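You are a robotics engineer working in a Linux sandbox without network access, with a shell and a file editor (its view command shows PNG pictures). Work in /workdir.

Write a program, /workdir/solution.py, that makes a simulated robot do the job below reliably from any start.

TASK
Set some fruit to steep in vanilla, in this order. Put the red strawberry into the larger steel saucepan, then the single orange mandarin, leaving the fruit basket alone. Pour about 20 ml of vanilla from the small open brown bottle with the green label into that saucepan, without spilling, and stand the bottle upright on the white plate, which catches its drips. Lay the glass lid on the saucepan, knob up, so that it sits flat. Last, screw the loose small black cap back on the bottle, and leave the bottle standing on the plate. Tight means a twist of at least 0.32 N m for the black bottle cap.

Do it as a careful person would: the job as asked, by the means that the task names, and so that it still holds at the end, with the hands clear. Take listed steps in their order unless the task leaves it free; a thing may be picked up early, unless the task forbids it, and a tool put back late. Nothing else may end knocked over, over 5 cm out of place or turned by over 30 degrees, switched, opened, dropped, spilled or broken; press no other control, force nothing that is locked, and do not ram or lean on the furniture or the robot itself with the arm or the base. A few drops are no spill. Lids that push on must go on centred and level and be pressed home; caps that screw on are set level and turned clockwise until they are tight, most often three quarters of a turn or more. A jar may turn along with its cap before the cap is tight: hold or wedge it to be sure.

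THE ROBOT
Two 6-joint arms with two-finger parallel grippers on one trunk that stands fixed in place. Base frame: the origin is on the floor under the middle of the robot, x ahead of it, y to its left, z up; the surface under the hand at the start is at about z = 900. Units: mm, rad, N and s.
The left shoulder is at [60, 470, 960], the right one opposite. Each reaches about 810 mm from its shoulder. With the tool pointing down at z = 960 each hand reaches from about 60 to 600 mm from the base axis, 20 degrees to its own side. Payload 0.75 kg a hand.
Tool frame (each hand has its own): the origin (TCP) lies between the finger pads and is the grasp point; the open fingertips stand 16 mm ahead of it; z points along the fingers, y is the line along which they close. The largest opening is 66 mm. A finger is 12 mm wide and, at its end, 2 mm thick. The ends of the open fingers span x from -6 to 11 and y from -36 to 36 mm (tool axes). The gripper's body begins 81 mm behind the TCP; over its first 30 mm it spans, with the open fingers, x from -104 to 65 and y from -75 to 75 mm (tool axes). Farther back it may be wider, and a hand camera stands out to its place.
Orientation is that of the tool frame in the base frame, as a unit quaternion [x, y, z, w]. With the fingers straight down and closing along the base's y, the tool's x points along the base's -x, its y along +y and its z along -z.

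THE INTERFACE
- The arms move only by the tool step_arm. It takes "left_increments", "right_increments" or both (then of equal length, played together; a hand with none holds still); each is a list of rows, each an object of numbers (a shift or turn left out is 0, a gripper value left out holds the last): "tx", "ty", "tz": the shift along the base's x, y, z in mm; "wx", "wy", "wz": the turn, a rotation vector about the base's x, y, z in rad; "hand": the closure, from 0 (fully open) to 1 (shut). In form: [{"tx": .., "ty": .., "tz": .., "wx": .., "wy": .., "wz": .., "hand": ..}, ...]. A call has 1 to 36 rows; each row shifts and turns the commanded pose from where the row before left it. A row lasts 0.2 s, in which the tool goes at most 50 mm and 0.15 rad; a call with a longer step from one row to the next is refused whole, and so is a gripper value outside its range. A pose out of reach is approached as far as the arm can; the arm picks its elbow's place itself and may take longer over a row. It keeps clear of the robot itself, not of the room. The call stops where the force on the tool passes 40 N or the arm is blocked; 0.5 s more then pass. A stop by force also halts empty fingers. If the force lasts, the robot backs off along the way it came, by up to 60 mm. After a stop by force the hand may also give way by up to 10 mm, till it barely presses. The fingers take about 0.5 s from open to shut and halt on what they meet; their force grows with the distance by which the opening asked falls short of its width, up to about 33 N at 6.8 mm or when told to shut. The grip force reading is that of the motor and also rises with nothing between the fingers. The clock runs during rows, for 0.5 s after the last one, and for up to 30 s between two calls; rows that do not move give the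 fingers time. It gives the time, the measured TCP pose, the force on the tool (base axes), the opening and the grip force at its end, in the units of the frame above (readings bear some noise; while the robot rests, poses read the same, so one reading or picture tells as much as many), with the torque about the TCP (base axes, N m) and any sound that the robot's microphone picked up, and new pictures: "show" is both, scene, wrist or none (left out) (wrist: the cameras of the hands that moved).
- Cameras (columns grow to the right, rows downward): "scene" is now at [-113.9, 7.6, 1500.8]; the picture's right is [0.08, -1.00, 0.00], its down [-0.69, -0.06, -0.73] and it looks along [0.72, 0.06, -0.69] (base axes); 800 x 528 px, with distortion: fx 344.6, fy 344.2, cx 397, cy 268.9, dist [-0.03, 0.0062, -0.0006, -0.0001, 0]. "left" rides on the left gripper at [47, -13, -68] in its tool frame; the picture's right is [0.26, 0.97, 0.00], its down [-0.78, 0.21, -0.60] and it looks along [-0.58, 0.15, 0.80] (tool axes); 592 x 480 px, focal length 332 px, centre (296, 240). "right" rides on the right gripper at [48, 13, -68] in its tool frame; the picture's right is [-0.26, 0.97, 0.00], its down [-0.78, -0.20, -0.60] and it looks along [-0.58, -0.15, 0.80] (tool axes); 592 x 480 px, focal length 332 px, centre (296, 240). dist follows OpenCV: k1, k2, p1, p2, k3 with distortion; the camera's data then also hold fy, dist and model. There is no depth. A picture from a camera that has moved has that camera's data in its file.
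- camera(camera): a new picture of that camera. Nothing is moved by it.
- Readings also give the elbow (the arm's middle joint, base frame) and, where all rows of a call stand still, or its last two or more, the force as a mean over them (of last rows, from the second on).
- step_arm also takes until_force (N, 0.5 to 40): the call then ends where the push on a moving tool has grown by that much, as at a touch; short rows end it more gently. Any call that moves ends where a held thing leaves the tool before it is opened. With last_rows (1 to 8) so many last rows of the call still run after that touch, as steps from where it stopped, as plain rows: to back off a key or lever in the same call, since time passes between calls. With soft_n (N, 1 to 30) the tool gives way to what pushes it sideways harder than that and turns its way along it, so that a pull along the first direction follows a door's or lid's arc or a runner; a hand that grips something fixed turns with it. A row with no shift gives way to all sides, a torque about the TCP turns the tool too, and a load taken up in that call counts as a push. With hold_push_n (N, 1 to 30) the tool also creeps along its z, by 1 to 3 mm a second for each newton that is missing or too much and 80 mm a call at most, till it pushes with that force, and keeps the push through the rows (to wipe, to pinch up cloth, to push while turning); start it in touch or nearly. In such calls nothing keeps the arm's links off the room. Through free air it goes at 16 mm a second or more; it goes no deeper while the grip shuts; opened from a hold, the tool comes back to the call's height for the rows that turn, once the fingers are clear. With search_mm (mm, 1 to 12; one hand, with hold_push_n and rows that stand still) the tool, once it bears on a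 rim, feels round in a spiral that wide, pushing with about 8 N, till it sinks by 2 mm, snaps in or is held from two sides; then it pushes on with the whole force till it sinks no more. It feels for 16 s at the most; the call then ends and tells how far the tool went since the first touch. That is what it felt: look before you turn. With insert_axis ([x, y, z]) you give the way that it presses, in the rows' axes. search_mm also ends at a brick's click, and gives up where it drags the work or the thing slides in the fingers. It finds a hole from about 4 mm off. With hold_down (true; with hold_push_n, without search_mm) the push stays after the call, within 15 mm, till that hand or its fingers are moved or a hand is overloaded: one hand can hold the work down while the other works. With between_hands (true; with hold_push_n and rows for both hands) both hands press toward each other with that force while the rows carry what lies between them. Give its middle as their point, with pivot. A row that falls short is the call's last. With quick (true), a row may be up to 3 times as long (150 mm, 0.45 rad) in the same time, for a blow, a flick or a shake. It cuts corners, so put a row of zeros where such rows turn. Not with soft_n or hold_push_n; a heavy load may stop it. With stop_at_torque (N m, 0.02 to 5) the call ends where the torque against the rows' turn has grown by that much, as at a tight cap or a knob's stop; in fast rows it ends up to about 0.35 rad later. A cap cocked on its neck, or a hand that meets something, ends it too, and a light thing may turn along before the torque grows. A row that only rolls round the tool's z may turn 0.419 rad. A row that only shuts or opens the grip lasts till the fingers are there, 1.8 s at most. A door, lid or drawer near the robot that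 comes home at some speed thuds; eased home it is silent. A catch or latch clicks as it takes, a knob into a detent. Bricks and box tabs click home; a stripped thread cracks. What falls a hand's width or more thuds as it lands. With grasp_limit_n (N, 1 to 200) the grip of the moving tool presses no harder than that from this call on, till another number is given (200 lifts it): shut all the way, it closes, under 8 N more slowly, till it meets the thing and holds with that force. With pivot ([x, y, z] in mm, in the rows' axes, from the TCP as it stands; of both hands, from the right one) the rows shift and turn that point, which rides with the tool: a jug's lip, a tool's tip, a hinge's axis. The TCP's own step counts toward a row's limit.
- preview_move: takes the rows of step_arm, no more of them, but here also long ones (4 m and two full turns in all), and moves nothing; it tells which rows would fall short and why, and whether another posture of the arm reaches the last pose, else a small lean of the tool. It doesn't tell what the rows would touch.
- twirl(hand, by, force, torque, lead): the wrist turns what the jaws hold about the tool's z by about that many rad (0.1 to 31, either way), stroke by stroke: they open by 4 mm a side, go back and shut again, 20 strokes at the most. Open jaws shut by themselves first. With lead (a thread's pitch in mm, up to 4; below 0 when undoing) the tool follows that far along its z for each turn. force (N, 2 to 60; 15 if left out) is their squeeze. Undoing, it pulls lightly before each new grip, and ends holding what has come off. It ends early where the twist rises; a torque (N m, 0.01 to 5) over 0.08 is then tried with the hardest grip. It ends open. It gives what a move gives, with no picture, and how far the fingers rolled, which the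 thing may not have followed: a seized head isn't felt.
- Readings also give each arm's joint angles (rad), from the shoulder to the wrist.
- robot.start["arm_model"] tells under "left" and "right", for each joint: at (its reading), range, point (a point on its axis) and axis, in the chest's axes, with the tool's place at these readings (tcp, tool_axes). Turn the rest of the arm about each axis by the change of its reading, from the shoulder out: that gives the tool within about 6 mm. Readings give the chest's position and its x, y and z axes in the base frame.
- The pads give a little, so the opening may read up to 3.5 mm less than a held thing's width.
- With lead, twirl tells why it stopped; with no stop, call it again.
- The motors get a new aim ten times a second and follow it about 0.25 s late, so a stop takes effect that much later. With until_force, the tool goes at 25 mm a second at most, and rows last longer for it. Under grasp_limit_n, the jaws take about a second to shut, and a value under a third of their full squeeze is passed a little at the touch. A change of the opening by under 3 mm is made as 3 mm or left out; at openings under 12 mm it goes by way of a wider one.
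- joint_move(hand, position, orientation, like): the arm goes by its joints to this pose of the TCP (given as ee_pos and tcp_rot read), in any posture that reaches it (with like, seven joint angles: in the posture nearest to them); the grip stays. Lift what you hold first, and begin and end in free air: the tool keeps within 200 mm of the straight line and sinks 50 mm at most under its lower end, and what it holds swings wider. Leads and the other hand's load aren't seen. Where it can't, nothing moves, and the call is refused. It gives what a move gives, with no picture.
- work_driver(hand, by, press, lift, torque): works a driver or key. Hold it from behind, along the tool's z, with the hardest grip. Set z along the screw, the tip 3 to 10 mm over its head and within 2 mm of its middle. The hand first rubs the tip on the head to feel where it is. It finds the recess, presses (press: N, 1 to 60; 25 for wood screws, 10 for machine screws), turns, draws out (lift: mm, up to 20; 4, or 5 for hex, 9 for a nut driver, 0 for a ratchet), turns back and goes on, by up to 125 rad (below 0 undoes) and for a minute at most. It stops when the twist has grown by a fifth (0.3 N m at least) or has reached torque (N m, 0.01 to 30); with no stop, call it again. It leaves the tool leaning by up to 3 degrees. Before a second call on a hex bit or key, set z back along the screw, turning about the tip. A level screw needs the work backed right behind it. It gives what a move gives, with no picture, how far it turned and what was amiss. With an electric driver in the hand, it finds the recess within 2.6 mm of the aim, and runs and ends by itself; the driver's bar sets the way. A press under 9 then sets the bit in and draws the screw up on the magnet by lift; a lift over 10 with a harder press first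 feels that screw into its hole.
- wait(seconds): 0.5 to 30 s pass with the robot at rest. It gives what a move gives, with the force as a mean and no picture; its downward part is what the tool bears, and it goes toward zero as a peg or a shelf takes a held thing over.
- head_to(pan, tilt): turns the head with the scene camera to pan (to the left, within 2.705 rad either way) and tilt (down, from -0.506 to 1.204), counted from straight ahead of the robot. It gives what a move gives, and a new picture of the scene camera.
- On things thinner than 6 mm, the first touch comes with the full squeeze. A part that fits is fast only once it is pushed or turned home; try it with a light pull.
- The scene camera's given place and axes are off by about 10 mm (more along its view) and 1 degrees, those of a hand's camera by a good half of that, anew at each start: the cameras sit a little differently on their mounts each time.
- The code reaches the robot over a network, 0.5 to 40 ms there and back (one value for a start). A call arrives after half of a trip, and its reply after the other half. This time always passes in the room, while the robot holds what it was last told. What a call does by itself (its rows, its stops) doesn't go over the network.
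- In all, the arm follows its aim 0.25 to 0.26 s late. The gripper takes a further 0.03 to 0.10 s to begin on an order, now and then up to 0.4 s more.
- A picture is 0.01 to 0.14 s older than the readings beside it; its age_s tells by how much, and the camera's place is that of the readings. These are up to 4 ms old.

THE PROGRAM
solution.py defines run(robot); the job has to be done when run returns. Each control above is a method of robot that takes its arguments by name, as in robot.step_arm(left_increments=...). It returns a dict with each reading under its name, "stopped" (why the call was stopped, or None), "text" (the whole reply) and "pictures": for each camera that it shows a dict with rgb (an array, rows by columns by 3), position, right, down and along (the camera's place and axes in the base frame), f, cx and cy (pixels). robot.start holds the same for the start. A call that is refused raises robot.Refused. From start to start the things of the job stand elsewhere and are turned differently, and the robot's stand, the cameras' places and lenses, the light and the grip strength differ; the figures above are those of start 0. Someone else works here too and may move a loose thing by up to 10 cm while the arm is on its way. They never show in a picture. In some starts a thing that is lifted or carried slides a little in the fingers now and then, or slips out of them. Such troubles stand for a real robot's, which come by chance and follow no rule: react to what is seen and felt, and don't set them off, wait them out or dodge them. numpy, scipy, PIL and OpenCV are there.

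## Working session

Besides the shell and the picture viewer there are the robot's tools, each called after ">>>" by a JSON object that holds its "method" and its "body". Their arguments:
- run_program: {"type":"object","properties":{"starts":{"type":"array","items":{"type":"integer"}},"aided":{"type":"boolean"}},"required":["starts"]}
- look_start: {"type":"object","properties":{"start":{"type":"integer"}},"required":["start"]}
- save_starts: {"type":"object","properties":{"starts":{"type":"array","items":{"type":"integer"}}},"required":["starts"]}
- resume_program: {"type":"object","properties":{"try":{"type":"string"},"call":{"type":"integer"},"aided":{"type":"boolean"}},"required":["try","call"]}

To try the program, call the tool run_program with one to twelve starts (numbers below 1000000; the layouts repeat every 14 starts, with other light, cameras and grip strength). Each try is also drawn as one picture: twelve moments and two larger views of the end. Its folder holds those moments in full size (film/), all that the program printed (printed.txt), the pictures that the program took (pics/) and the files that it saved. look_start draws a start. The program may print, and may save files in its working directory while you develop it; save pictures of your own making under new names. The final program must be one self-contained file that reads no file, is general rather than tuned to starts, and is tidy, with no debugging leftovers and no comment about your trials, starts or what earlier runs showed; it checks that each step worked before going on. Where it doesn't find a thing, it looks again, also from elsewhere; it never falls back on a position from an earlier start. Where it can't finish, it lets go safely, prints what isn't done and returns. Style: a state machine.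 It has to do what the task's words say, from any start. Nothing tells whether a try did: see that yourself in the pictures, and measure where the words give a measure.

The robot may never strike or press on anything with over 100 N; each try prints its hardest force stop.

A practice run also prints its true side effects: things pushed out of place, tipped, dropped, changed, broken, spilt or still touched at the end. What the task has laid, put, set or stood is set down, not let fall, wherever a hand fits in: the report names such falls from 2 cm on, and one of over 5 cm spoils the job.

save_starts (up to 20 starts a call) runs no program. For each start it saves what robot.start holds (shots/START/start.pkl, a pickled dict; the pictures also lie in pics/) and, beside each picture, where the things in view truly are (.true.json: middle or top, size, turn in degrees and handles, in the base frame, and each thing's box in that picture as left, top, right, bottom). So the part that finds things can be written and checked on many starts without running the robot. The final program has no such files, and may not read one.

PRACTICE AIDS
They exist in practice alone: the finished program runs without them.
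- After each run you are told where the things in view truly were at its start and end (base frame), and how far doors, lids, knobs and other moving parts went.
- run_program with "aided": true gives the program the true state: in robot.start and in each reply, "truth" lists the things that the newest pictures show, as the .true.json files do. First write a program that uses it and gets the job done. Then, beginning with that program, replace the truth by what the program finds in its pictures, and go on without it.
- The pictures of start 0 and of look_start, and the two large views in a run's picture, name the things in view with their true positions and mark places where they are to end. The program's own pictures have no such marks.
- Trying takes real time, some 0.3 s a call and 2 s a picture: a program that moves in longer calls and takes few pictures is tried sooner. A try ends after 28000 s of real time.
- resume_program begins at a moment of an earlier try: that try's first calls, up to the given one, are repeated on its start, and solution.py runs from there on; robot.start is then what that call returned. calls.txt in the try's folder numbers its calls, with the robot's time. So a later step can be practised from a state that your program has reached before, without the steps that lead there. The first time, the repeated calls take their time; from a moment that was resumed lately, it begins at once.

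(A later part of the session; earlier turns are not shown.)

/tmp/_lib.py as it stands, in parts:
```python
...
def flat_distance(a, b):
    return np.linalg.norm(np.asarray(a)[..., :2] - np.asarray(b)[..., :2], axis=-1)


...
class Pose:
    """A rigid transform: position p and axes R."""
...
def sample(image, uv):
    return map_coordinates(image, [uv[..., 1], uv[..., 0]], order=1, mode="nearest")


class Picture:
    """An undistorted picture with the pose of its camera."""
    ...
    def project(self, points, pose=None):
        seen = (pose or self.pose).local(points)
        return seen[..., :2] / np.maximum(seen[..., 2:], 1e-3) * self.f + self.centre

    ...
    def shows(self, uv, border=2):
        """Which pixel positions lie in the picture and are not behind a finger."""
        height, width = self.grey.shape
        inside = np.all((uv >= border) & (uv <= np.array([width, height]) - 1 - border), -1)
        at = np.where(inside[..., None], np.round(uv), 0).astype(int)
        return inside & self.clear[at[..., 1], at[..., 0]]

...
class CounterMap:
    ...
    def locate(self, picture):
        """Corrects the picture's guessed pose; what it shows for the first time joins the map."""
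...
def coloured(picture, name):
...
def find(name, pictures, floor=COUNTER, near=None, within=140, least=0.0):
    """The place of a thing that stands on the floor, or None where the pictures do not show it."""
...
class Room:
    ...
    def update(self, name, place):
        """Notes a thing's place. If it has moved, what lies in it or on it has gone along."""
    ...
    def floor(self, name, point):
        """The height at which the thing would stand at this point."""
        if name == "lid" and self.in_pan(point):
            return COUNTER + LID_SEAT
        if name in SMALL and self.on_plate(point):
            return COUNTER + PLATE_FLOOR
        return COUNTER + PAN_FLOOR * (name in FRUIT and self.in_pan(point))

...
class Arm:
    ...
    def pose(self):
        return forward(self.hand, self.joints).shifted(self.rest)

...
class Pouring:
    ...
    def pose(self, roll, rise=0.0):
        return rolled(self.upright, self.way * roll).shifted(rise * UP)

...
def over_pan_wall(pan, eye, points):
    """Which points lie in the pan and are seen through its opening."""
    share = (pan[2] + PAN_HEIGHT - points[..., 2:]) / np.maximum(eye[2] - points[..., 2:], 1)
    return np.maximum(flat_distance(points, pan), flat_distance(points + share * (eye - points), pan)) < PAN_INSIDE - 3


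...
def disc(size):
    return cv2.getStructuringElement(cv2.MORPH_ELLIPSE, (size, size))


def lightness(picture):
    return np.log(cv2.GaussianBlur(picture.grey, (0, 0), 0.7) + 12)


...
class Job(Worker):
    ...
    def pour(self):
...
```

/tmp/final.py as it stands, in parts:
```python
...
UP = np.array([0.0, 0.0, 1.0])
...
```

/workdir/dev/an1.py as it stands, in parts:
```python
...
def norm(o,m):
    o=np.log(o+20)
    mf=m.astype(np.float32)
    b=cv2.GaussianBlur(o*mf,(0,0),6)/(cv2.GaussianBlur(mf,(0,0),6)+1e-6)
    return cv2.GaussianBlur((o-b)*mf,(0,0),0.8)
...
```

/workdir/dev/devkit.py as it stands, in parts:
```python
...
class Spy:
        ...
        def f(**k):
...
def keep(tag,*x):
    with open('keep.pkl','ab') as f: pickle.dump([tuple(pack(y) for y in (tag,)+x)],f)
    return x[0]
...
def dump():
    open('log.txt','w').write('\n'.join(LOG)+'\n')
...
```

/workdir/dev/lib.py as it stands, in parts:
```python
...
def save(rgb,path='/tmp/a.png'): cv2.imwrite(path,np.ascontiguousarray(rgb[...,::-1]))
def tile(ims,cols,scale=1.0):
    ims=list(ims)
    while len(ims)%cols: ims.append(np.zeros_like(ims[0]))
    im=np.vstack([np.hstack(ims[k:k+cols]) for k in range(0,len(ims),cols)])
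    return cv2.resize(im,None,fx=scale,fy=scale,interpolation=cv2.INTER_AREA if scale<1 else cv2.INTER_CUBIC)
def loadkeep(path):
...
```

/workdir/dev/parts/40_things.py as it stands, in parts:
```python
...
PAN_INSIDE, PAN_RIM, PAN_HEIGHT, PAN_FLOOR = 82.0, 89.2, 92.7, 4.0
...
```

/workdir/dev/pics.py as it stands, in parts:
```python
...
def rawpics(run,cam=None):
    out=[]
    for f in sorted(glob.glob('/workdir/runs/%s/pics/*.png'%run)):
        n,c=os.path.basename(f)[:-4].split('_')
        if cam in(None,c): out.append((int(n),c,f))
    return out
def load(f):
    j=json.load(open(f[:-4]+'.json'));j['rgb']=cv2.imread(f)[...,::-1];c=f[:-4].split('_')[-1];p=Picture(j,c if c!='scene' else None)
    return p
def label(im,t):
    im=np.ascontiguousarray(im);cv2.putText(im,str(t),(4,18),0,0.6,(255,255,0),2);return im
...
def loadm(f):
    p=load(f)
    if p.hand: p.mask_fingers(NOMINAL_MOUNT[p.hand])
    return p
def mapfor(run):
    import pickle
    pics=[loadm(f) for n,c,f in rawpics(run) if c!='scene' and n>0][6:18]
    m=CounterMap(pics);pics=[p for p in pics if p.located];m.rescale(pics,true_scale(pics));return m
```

View /tmp/a.png

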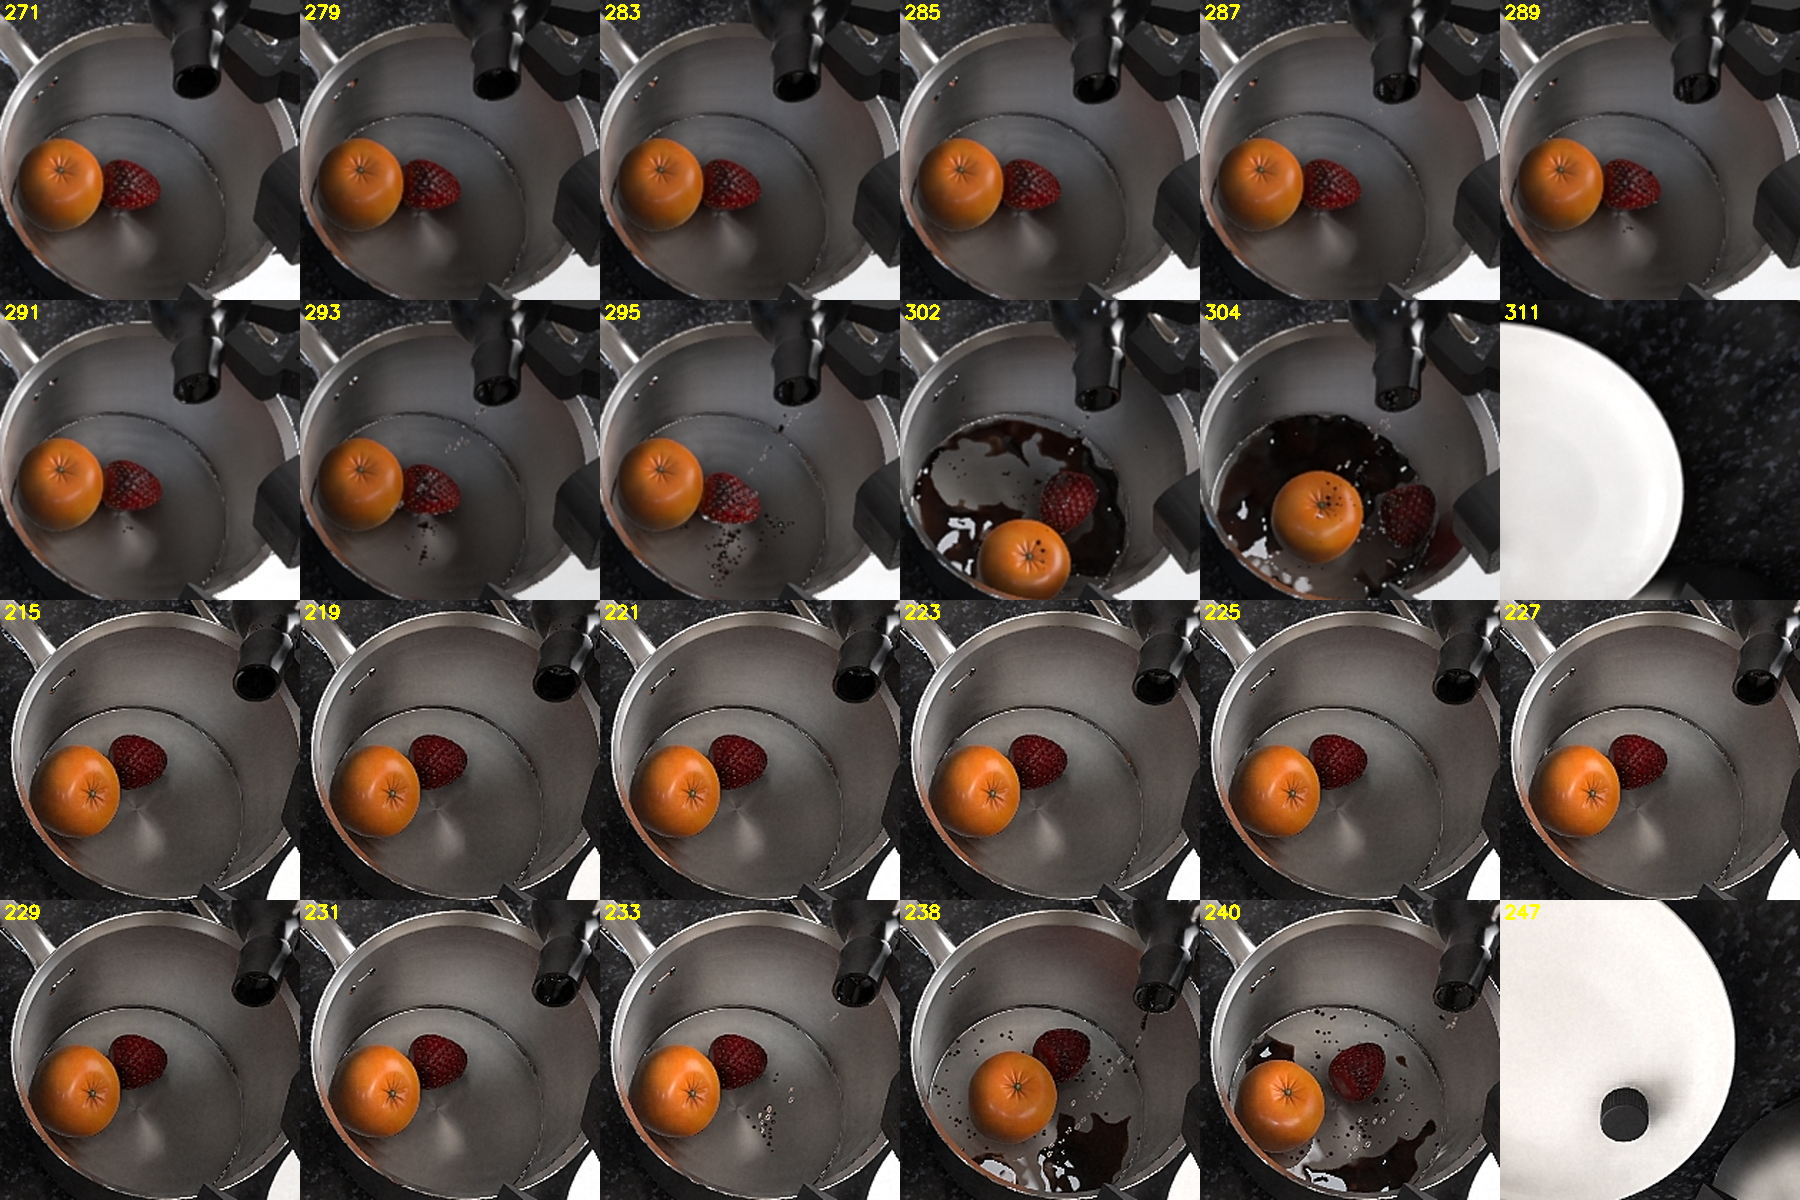

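```bash
cd /workdir/dev; cat e23.py; echo ----; cat e24.py; echo ----; cat e25.py; for r in 036 037 038 041; do for d in ../runs/${r}_*; do echo "$d $(grep -c pouring $d/log.txt) $(head -c 300 $d/printed.txt | tr '\n' '|')"; done; done
```

```text
def empty(job,spy):
    arm=job.holder('bottle');job.alone(arm.hand)
    way=G['way']
    spot=polar_pose(arm.hand,0.05*INWARD[arm.hand],380,1060,0).p
    job.travel(arm,Pose(spot,tool_axes(bearing(arm.hand,spot)+0.35*job.side,np.radians(70))))
    job.tip(arm,way,85,40);arm.move(arm.joints+np.outer(np.linspace(0,0.9*way,8)[1:],ROLL));job.rig.call('wait',seconds=7);log('emptied',np.degrees(bottle_tilt(arm.pose,arm.held)))
def body(job,spy):
    def dose(self,arm,watcher,way):
        G['way']=way
        def tilt(): return np.degrees(bottle_tilt(arm.pose,arm.held))
        def stains(tag='pour'):
            bottle=(arm.pose@arm.held).place(load_skin("bottle"));picture=watcher.picture();clouds=np.split(bottle,2)+arm.parts()[:4]
            area=lookout.stains(picture,clouds);keep(tag,picture,tilt(),clouds,spy.last['time'],area,tr('bottle'),spy.n);log('  pouring tilt %.1f stains %.0f'%(tilt(),area),tr('bottle'));return area
        self.tip(arm,way,DRY_TILT-5,18)
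        dry=[self.view(watcher)]
        for _ in range(2):
            arm.roll(way*np.radians(DRY_TILT-tilt())*len(dry)/2,3);dry.append(watcher.picture())
        lookout,seen=Lookout(dry,self.room.places["pan"]),[]
        note("dry",dry,self.room.places["pan"])
        while self.onset is None and tilt()<97:
            arm.roll(way*np.radians(TILT_STEP));seen.append((tilt(),stains()))
            if seen[-1][1]>SURE_STAINS: self.onset=next(a for a,s in seen[-4:] if s>FIRST_STAINS)
        for more in (1.5,2.3,3.1,3.9):
            last=self.onset+more
            for _ in range(8):
                if tilt()>last-0.15: break
                arm.roll(way*np.radians(max(0.8*(last-tilt()),0.2)),int(3*(last-tilt()))+1)
            self.rig.call("wait",seconds=4);stains('level')
        self.done.add('poured')
    Job.dose=dose
    states(job,['stand_bottle'])
    if 'poured' in job.done: empty(job,spy)
----
def body(job,spy):
    load_state(job,'038_start17',139);arm=job.arms['right']
    def take(self,name,stance):
        stance=self.pinch(name,stance);arm.load,arm.held=name,stance.held
        z0=arm.pose
        for k in range(1,5):
            try: arm.line(z0.shifted(40*k*UP),100)
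            except Trouble as t: say(t)
            spy.camera(camera='scene');say(k,arm.pose.p,'w %.1f'%arm.opening,tr('bottle'))
            if arm.opening<30: break
            self.check_hold(arm)
        raise Halt
    Job.take=take
    states(job)
----
def body(job,spy):
    room=job.room
    b=at_height(spy.truth[TN['bottle']]['centre'],COUNTER)
    onset=ON[min(ON,key=lambda k:flat_distance(k,b))]
    room.places={'bottle':b,'plate':np.array([0,2000.,900])}
    st=plan_grasp(room,'right','bottle');arm=job.arms['right']
    arm.swing(leaned_out('right',st.back.shifted(110*UP)),300);arm.line(st.back,150);arm.settle(st.back,2);arm.line(st.down,100);arm.settle(st.down,2);arm.grip(0)
    arm.load,arm.held='bottle',st.held
    arm.line(leaned_out('right',st.down.shifted(70*UP)),50)
    side=np.sign(arm.joints[3]);best=None
    for s in (-1,1):
        goal=Pose([480,-500,1030],tool_axes(0.4*s-0.07,np.radians(70)))
        if np.sign(arm.solve(goal)[3])==side: best=goal
    arm.swing(best,130)
    way=-np.sign(arm.joints[5])
    def tilt(): return np.degrees(bottle_tilt(arm.pose,arm.held))
    job.tip(arm,way,70,25);off=[]
    while tilt()+(np.mean(off) if off else 0)<onset+0.3:
        arm.roll(way*np.radians(TILT_STEP))
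        if tilt()>73: spy.camera(camera='scene');off.append(tr('bottle')[1]-tilt())
    o=np.mean(off[-14:]);last=onset-o+MORE
    for _ in range(8):
        if tilt()>last-0.15: break
        arm.roll(way*np.radians(max(0.8*(last-tilt()),0.2)),int(3*(last-tilt()))+1)
    job.rig.call('wait',seconds=WAIT);spy.camera(camera='scene')
    print('onset %.1f final %.2f (%.2f) truth'%(onset,tilt()+o,tilt()+o-onset),tr('bottle'))
    job.tip(arm,way,55,60);job.rig.call('wait',seconds=1.5)
MORE,WAIT=3.4,4
ON={(500.0, -159.0): 82.5, (529.0, -199.0): 83.7, (541.0, -335.0): 84.8, (480.0, -210.0): 86.7, (470.0, -316.0): 86.2, (545.0, -209.0): 84.4, (431.0, -210.0): 83.4}
../runs/036_start0 22 take_fruit: the strawberry is not where it was|[226 313] poured 20.43815330594586|sim 338 s, real 568 s|
../runs/036_start7 29 [222 297] poured 20.18079637831167|sim 321 s, real 644 s|
../runs/036_start8 27 [218 299] poured 19.516592027483696|sim 322 s, real 665 s|
../runs/036_start9 25 [225 318] poured 19.43575108535778|sim 341 s, real 657 s|
../runs/037_start10 0 V0 tilt 125 w 47|sim 23 s, real 45 s|
../runs/037_start11 0 V0 tilt 124 w 47|sim 24 s, real 47 s|
../runs/037_start12 0 V0 tilt 125 w 46|sim 25 s, real 39 s|
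../runs/037_start13 0 V0 tilt 125 w 47|sim 24 s, real 48 s|
../runs/038_start10 25 sim 342 s, real 966 s|
../runs/038_start12 36 draw_pan: the pan is not where it was|sim 372 s, real 1043 s|
../runs/038_start17 0 pour: the right arm was stopped: stopped in row 4 (right hand): the held thing left the tool; the commanded pose is now the measured one|take_bottle: the bottle is not where it was|take_bottle: the bottle is not where it was|take_bottle: the bottle is not where it was|take_bottle: the bottle is not 
../runs/038_start3 19 sim 344 s, real 828 s|
../runs/038_start31 29 sim 392 s, real 974 s|
../runs/038_start8 33 sim 346 s, real 964 s|
../runs/041_start10 0 onset 83.7 final 87.03 (3.33) truth ([499.0, -496.0, 1048.0], 87)|sim 62 s, real 273 s|
../runs/041_start12 0 onset 86.7 final 90.10 (3.40) truth ([479.0, -505.0, 1047.0], 90)|sim 80 s, real 314 s|
../runs/041_start7 0 onset 86.2 final 89.68 (3.48) truth ([474.0, -491.0, 1038.0], 90)|sim 85 s, real 343 s|
../runs/041_start8 0 onset 84.8 final 88.06 (3.26) truth ([479.0, -495.0, 1041.0], 88)|sim 78 s, real 306 s|
```

```bash
cd /workdir/dev; cat > t74.py <<'E'
from pics import *
def pk(p): return {**p.__dict__,'pose':(p.pose.p,p.pose.R),'grey':None,'tones':{}}
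D={}
for d in sorted(glob.glob('/workdir/runs/03[68]_*')+glob.glob('/workdir/runs/04[2589]_*')):
    rows=loadkeep(d+'/keep.pkl')
    dry=[r for r in rows if r[0]=='dry'];pour=[r for r in rows if r[0] in('pour','level')]
    if not dry or not pour: continue
    lv=[r for r in pour if r[0]=='level'] or pour[-2:]
    D[d.split('/')[-1]]={'dry':[pk(r[1]) for r in dry[-3:]],'pan':dry[-1][2],'before':pk(pour[-len(lv)-5][1]),'wet':[(pk(r[1]),r[2],r[3]) for r in lv]}
    print(d,len(dry),len(pour),[round(r[2],1) for r in lv])
pickle.dump(D,open('/tmp/levels.pkl','wb'))
E
python t74.py; cat > t75.py <<'E'
from pics import *
D=pickle.load(open('/tmp/levels.pkl','rb'))
def pic(d):
    p=Picture.__new__(Picture);p.__dict__.update(d);p.pose=Pose(*d['pose']);p.tones={};p.grey=cv2.cvtColor(p.rgb,cv2.COLOR_RGB2GRAY).astype(np.float32);return p
def floorview(p0,p,pan,size=200,img=None):
    xs=np.linspace(-90,90,size);X,Y=np.meshgrid(xs,xs);uv=p0.project(np.stack([X,Y,0*X+PAN_FLOOR],-1)+pan).astype(np.float32)
    return cv2.remap(p.rgb if img is None else img,uv[...,0],uv[...,1],cv2.INTER_LINEAR)
if __name__=='__main__':
    ims=[]
    for k,d in D.items():
        if len(d['wet'])==4:
            p0=pic(d['dry'][0]);ims+=[label(floorview(p0,p0,d['pan'],260),k[4:])]+[label(floorview(p0,pic(w[0]),d['pan'],260),'%.1f'%w[1]) for w in d['wet']]
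    save(tile(ims,5,1))
E
python t75.py
```

```text
/workdir/runs/036_start0 3 22 [np.float64(84.8), np.float64(87.3)]
/workdir/runs/036_start7 3 29 [np.float64(87.2), np.float64(90.5)]
/workdir/runs/036_start8 3 27 [np.float64(87.0), np.float64(89.7)]
/workdir/runs/036_start9 3 25 [np.float64(85.2), np.float64(88.5)]
/workdir/runs/038_start10 3 25 [np.float64(85.5), np.float64(86.3), np.float64(87.0), np.float64(88.1)]
/workdir/runs/038_start12 3 36 [np.float64(88.5), np.float64(89.8), np.float64(89.9), np.float64(91.3)]
/workdir/runs/038_start3 3 19 [np.float64(83.5), np.float64(84.5), np.float64(85.1), np.float64(86.1)]
/workdir/runs/038_start31 3 29 [np.float64(87.3), np.float64(88.7), np.float64(89.2), np.float64(89.9)]
/workdir/runs/038_start8 3 33 [np.float64(88.5), np.float64(89.2), np.float64(89.8), np.float64(91.0)]
/workdir/runs/042_start17 3 18 [np.float64(83.5), np.float64(86.9)]
/workdir/runs/042_start24 3 25 [np.float64(85.1), np.float64(88.7)]
/workdir/runs/042_start25 3 28 [np.float64(87.0), np.float64(90.7)]
/workdir/runs/042_start26 3 20 [np.float64(83.7), np.float64(87.1)]
/workdir/runs/045_start17 3 21 [np.float64(83.0), np.float64(86.1)]
/workdir/runs/045_start27 3 25 [np.float64(84.3), np.float64(86.9)]
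/workdir/runs/045_start30 3 31 [np.float64(85.9), np.float64(88.7)]
/workdir/runs/045_start32 3 31 [np.float64(86.7), np.float64(89.5)]
/workdir/runs/048_start28 3 41 [np.float64(88.9), np.float64(92.0)]Traceback (most recent call last):
  File "/workdir/dev/t74.py", line 5, in <module>
    rows=loadkeep(d+'/keep.pkl')
  File "/workdir/dev/lib.py", line 14, in loadkeep
    out=[];f=open(path,'rb');rows=[]
             ~~~~^^^^^^^^^^^
FileNotFoundError: [Errno 2] No such file or directory: '/workdir/runs/048_start29/keep.pkl'
Traceback (most recent call last):
  File "/workdir/dev/t75.py", line 2, in <module>
    D=pickle.load(open('/tmp/levels.pkl','rb'))
                  ~~~~^^^^^^^^^^^^^^^^^^^^^^^^
FileNotFoundError: [Errno 2] No such file or directory: '/tmp/levels.pkl'
```

View /tmp/a.png

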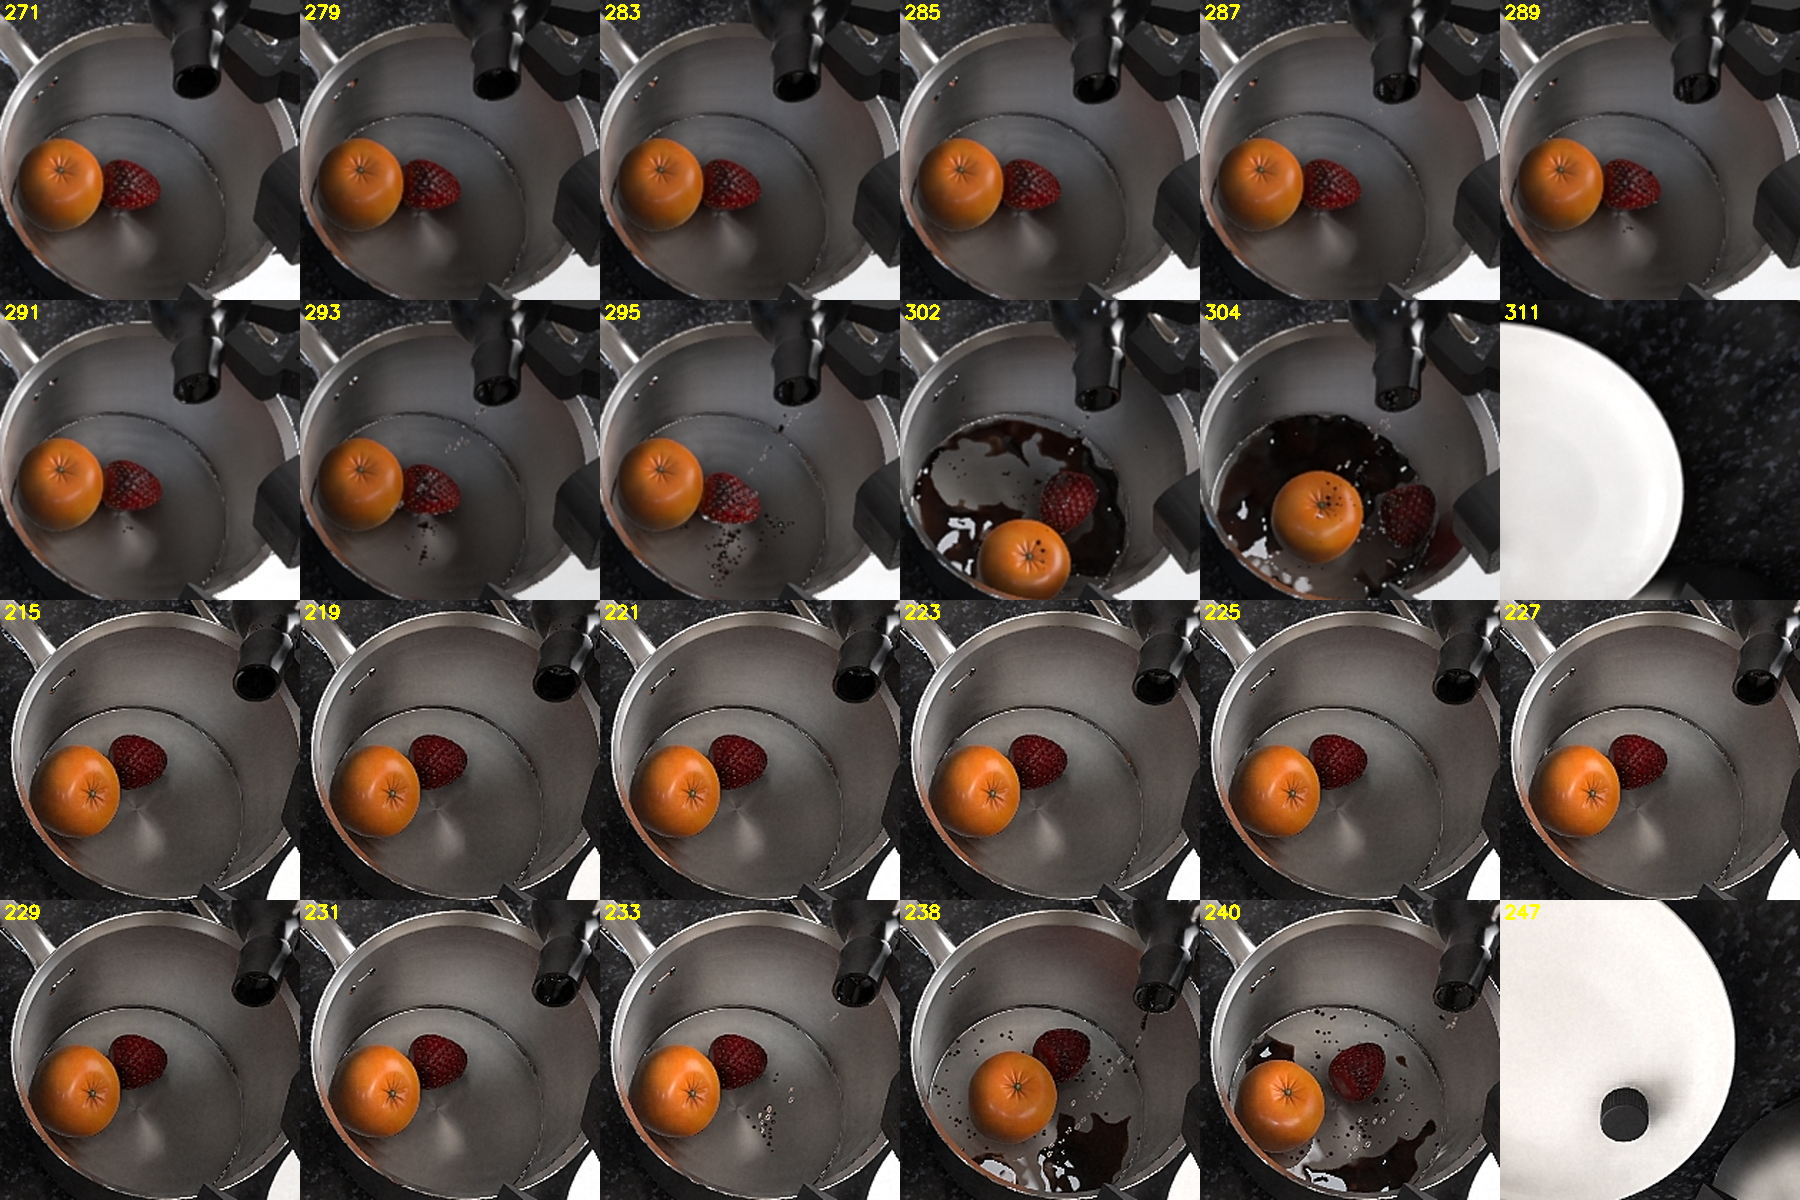

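```bash
cd /workdir/dev; cat > t74.py <<'E'
from pics import *
def pk(p): return {**p.__dict__,'pose':(p.pose.p,p.pose.R),'grey':None,'tones':{}}
D={}
for d in sorted(glob.glob('/workdir/runs/03[68]_*')+glob.glob('/workdir/runs/04[2589]_*')):
    if not os.path.exists(d+'/keep.pkl'): continue
    rows=loadkeep(d+'/keep.pkl')
    dry=[r for r in rows if r[0]=='dry'];pour=[r for r in rows if r[0] in('pour','level')]
    if not dry or not pour: continue
    lv=[r for r in pour if r[0]=='level'] or [r for r in pour[-2:] if r[2]>pour[-1][2]-0.5]
    D[d.split('/')[-1]]={'dry':[pk(r[1]) for r in dry[-3:]],'pan':dry[-1][2],'steps':[(pk(r[1]),r[2],r[3]) for r in pour[-len(lv)-10:-len(lv)]],'wet':[(pk(r[1]),r[2],r[3]) for r in lv]}
for d in sorted(glob.glob('/workdir/runs/050_*')):
    run=d.split('/')[-1];P=rawpics(run);m=mapfor(run)
    pos=[np.array(json.load(open(f[:-4]+'.json'))['position']) for n,c,f in P]
    same=[k for k in range(len(P)-12) if all(P[k+j][1]==P[k][1] and np.linalg.norm(pos[k+j]-pos[k])<1.5 for j in range(12))]
    a=same[0];b=a
    while P[b+1][1]==P[a][1] and np.linalg.norm(pos[b+1]-pos[a])<1.5: b+=1
    ps=[loadm(f) for n,c,f in P[a:b+1]];m.locate(ps[0]);pan=find('pan',[ps[0]]);m.locate(ps[1])
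    for p in ps[2:]: p.pose=ps[1].pose
    print(run,P[a][0],P[b][0],len(ps),ps[1].located,pan)
    D[run]={'dry':[pk(p) for p in ps[1:4]],'pan':pan,'steps':[(pk(p),77+0.4*(k+1),[]) for k,p in enumerate(ps[4:-2])][-10:],'wet':[(pk(p),0,[]) for p in ps[-2:]]}
pickle.dump(D,open('/tmp/levels.pkl','wb'))
E
python t74.py; python t75.py
```

```text
050_start100 138 161 12 True [606.98 231.37 900.  ]
050_start101 200 233 17 True [570.83  34.45 900.  ]
050_start102 181 214 17 True [577.41  48.37 900.  ]
050_start103 175 204 15 True [565.64  49.02 900.  ]
050_start104 184 232 24 True [588.75  91.21 900.  ]
050_start105 177 216 20 True [573.82  31.38 900.  ]
050_start106 182 223 21 True [573.31 -32.82 900.  ]
050_start107 222 254 17 True [580.99 -50.56 900.  ]
050_start108 188 229 21 True [570.11  45.43 900.  ]
050_start109 178 207 15 True [597.32  95.2  900.  ]
```

View /tmp/a.png

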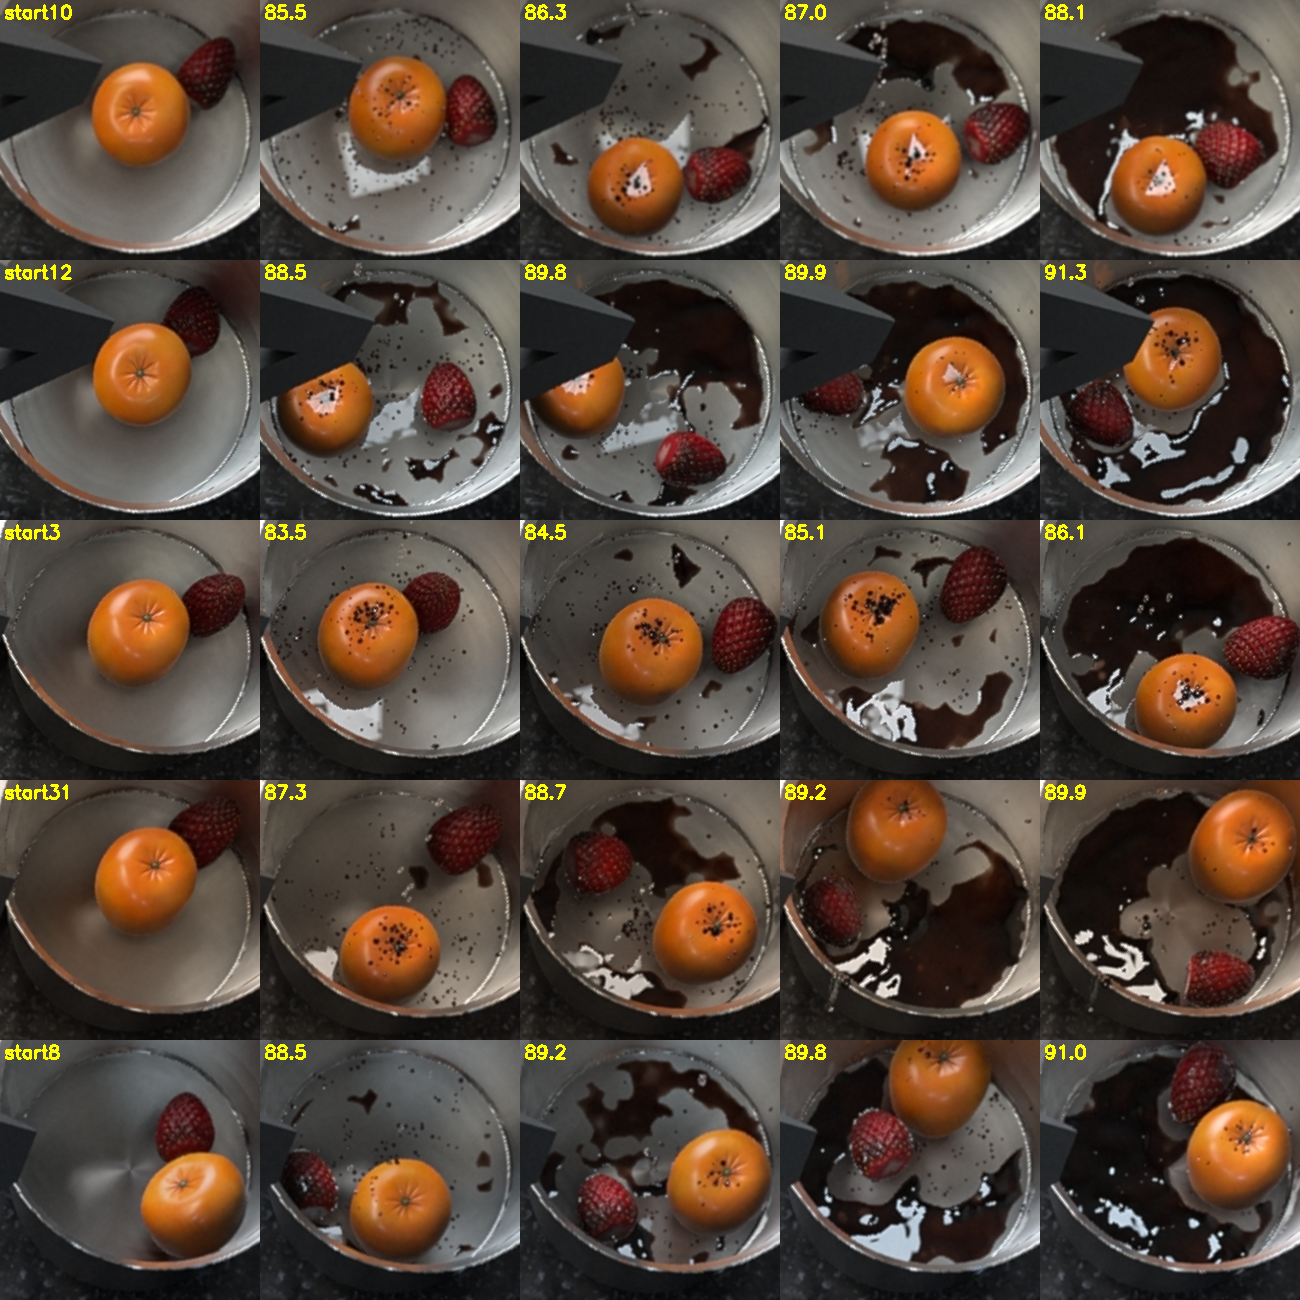

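```bash
cd /workdir/dev; cat > t76.py <<'E'
from t75 import *
class Pool:
    def __init__(self,dry,pan):
        self.first=dry
        spots=np.mgrid[-78:79:1.5,-78:79:1.5,0:1].reshape(3,105,105).transpose(1,2,0)+pan+PAN_FLOOR*UP
        self.uv=dry.project(spots)
        self.floor=over_pan_wall(pan,dry.pose.p,spots)&(flat_distance(spots,pan)<74)&dry.shows(self.uv)
        light,bare=self.floor_of(dry)
        bare=(bare&self.floor).astype(np.float32)
        blur=lambda im,s:cv2.GaussianBlur(im,(0,0),s)
        self.dry=(blur(light*bare,2)+1e-3*blur(light*bare,12))/(blur(bare,2)+1e-3*blur(bare,12)+1e-12)
    def floor_of(self,p):
        light=sample(lightness(p),self.uv)
        r,g,b=cv2.split(cv2.GaussianBlur(p.rgb.astype(np.float32),(0,0),1.5))
        level=np.percentile(sample(p.grey,self.uv)[self.floor],60) if not hasattr(self,'level') else self.level
        self.level=level
        fruit=(coloured(p,'orange')|coloured(p,'red'))&(r>RED*level)
        fruit=cv2.dilate(cv2.morphologyEx(fruit.astype(np.uint8),cv2.MORPH_OPEN,disc(5)),disc(11))
        return light,sample(fruit.astype(np.float32),self.uv)<0.5
    def share(self,p,show=False):
        light,bare=self.floor_of(p);d=light-self.dry
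        ok=self.floor&bare&(d<0.35)
        dark=cv2.morphologyEx((d<-DARK).astype(np.uint8),cv2.MORPH_OPEN,disc(3))>0
        if show:
            im=np.stack([sample(p.rgb[...,k].astype(np.float32),self.uv) for k in range(3)],-1)
            im=(255*(im/255)**0.7).astype(np.uint8);m=np.zeros_like(im);m[ok]=(90,90,90);m[ok&dark]=(0,200,255)
            return dark[ok].mean(),np.hstack([im,m]),d[ok]
        return dark[ok].mean()
RED,DARK=0.6,0.5
if __name__=='__main__':
    ims=[]
    for k,d in D.items():
        P=Pool(pic(d['dry'][0]),d['pan'])
        out=[P.share(pic(w[0]),True) for w in d['wet']]
        print(k,'level %.0f'%P.level,'floor %.2f'%(P.floor.sum()*2.25/np.pi/74**2),'steps',np.array([P.share(pic(w[0])) for w in d['steps'][::3]]),'wet',np.array([o[0] for o in out]),'p10 d %.2f'%np.percentile(out[-1][2],8))
        ims.append(label(cv2.resize(out[-1][1],None,fx=1.5,fy=1.5),k[1:3]+k[9:]+' %.0f'%(100*out[-1][0])))
    save(tile(ims,6,1))
E
python t76.py
```

```text
036_start0 level 89 floor 0.69 steps [0.   0.   0.   0.02] wet [0.32] p10 d -1.19
036_start7 level 113 floor 0.85 steps [0.   0.   0.   0.01] wet [0.75] p10 d -1.44
036_start8 level 71 floor 0.84 steps [0. 0. 0. 0.] wet [0.56] p10 d -1.43
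036_start9 level 87 floor 0.86 steps [0. 0. 0. 0.] wet [0.27] p10 d -1.34
038_start10 level 108 floor 0.85 steps [0.   0.   0.   0.01] wet [0.02 0.1  0.28 0.78] p10 d -1.28
038_start12 level 106 floor 0.82 steps [0.   0.   0.   0.01] wet [0.16 0.45 0.54 0.71] p10 d -1.51
038_start3 level 95 floor 0.86 steps [0.   0.   0.   0.01] wet [0.02 0.09 0.29 0.77] p10 d -1.67
038_start31 level 88 floor 0.86 steps [0. 0. 0. 0.] wet [0.05 0.44 0.72 0.56] p10 d -1.22
038_start8 level 81 floor 0.84 steps [0.   0.   0.   0.01] wet [0.03 0.37 0.48 0.8 ] p10 d -1.33
042_start17 level 97 floor 0.88 steps [0. 0. 0. 0.] wet [0.68] p10 d -1.38
042_start24 level 80 floor 0.87 steps [0. 0. 0. 0.] wet [0.46] p10 d -1.54
042_start25 level 110 floor 0.89 steps [0. 0. 0. 0.] wet [0.47] p10 d -1.33
042_start26 level 125 floor 0.88 steps [0.   0.   0.   0.01] wet [0.64] p10 d -1.41
045_start17 level 90 floor 0.68 steps [0.   0.02 0.04 0.05] wet [0.3] p10 d -1.60
045_start27 level 113 floor 0.73 steps [0. 0. 0. 0.] wet [0.24] p10 d -1.09
045_start30 level 118 floor 0.45 steps [0.01 0.   0.   0.06] wet [0.35] p10 d -1.24
045_start32 level 99 floor 0.86 steps [0.   0.   0.   0.04] wet [0.5] p10 d -1.38
048_start28 level 85 floor 0.65 steps [0.01 0.01 0.02 0.04] wet [0.4] p10 d -1.58
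048_start33 level 97 floor 0.86 steps [0.   0.   0.   0.01] wet [0.39] p10 d -1.29
048_start34 level 99 floor 0.69 steps [0. 0. 0. 0.] wet [0.57] p10 d -1.54
048_start36 level 83 floor 0.86 steps [0.   0.   0.   0.01] wet [0.7] p10 d -1.72
049_start29 level 102 floor 0.74 steps [0. 0. 0. 0.] wet [0.65 0.57] p10 d -1.44
049_start35 level 97 floor 0.90 steps [0. 0. 0. 0.] wet [0.25 0.26] p10 d -1.18
049_start37 level 81 floor 0.84 steps [0. 0. 0. 0.] wet [0.62 0.68] p10 d -1.34
049_start38 level 87 floor 0.90 steps [0. 0. 0. 0.] wet [0.52 0.36] p10 d -1.07
049_start39 level 104 floor 0.88 steps [0.   0.   0.   0.01] wet [0.32 0.67] p10 d -1.25
049_start40 level 85 floor 0.91 steps [0. 0. 0. 0.] wet [0.4  0.56] p10 d -1.19
050_start100 level 113 floor 0.62 steps [0. 0.] wet [0. 0.] p10 d 0.05
050_start101 level 96 floor 0.91 steps [0. 0. 0. 0.] wet [0. 0.] p10 d -0.07
050_start102 level 88 floor 0.92 steps [0. 0. 0. 0.] wet [0. 0.] p10 d -0.05
050_start103 level 110 floor 0.89 steps [0. 0. 0.] wet [0. 0.] p10 d -0.15
050_start104 level 121 floor 0.93 steps [0.01 0.   0.   0.01] wet [0. 0.] p10 d -0.13
050_start105 level 78 floor 0.87 steps [0. 0. 0. 0.] wet [0.   0.01] p10 d -0.15
050_start106 level 84 floor 0.86 steps [0.   0.   0.01 0.  ] wet [0. 0.] p10 d -0.00
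050_start107 level 82 floor 0.86 steps [0. 0. 0. 0.] wet [0. 0.] p10 d -0.17
050_start108 level 98 floor 0.88 steps [0. 0. 0. 0.] wet [0. 0.] p10 d -0.06
050_start109 level 110 floor 0.89 steps [0. 0. 0.] wet [0. 0.] p10 d -0.02
```

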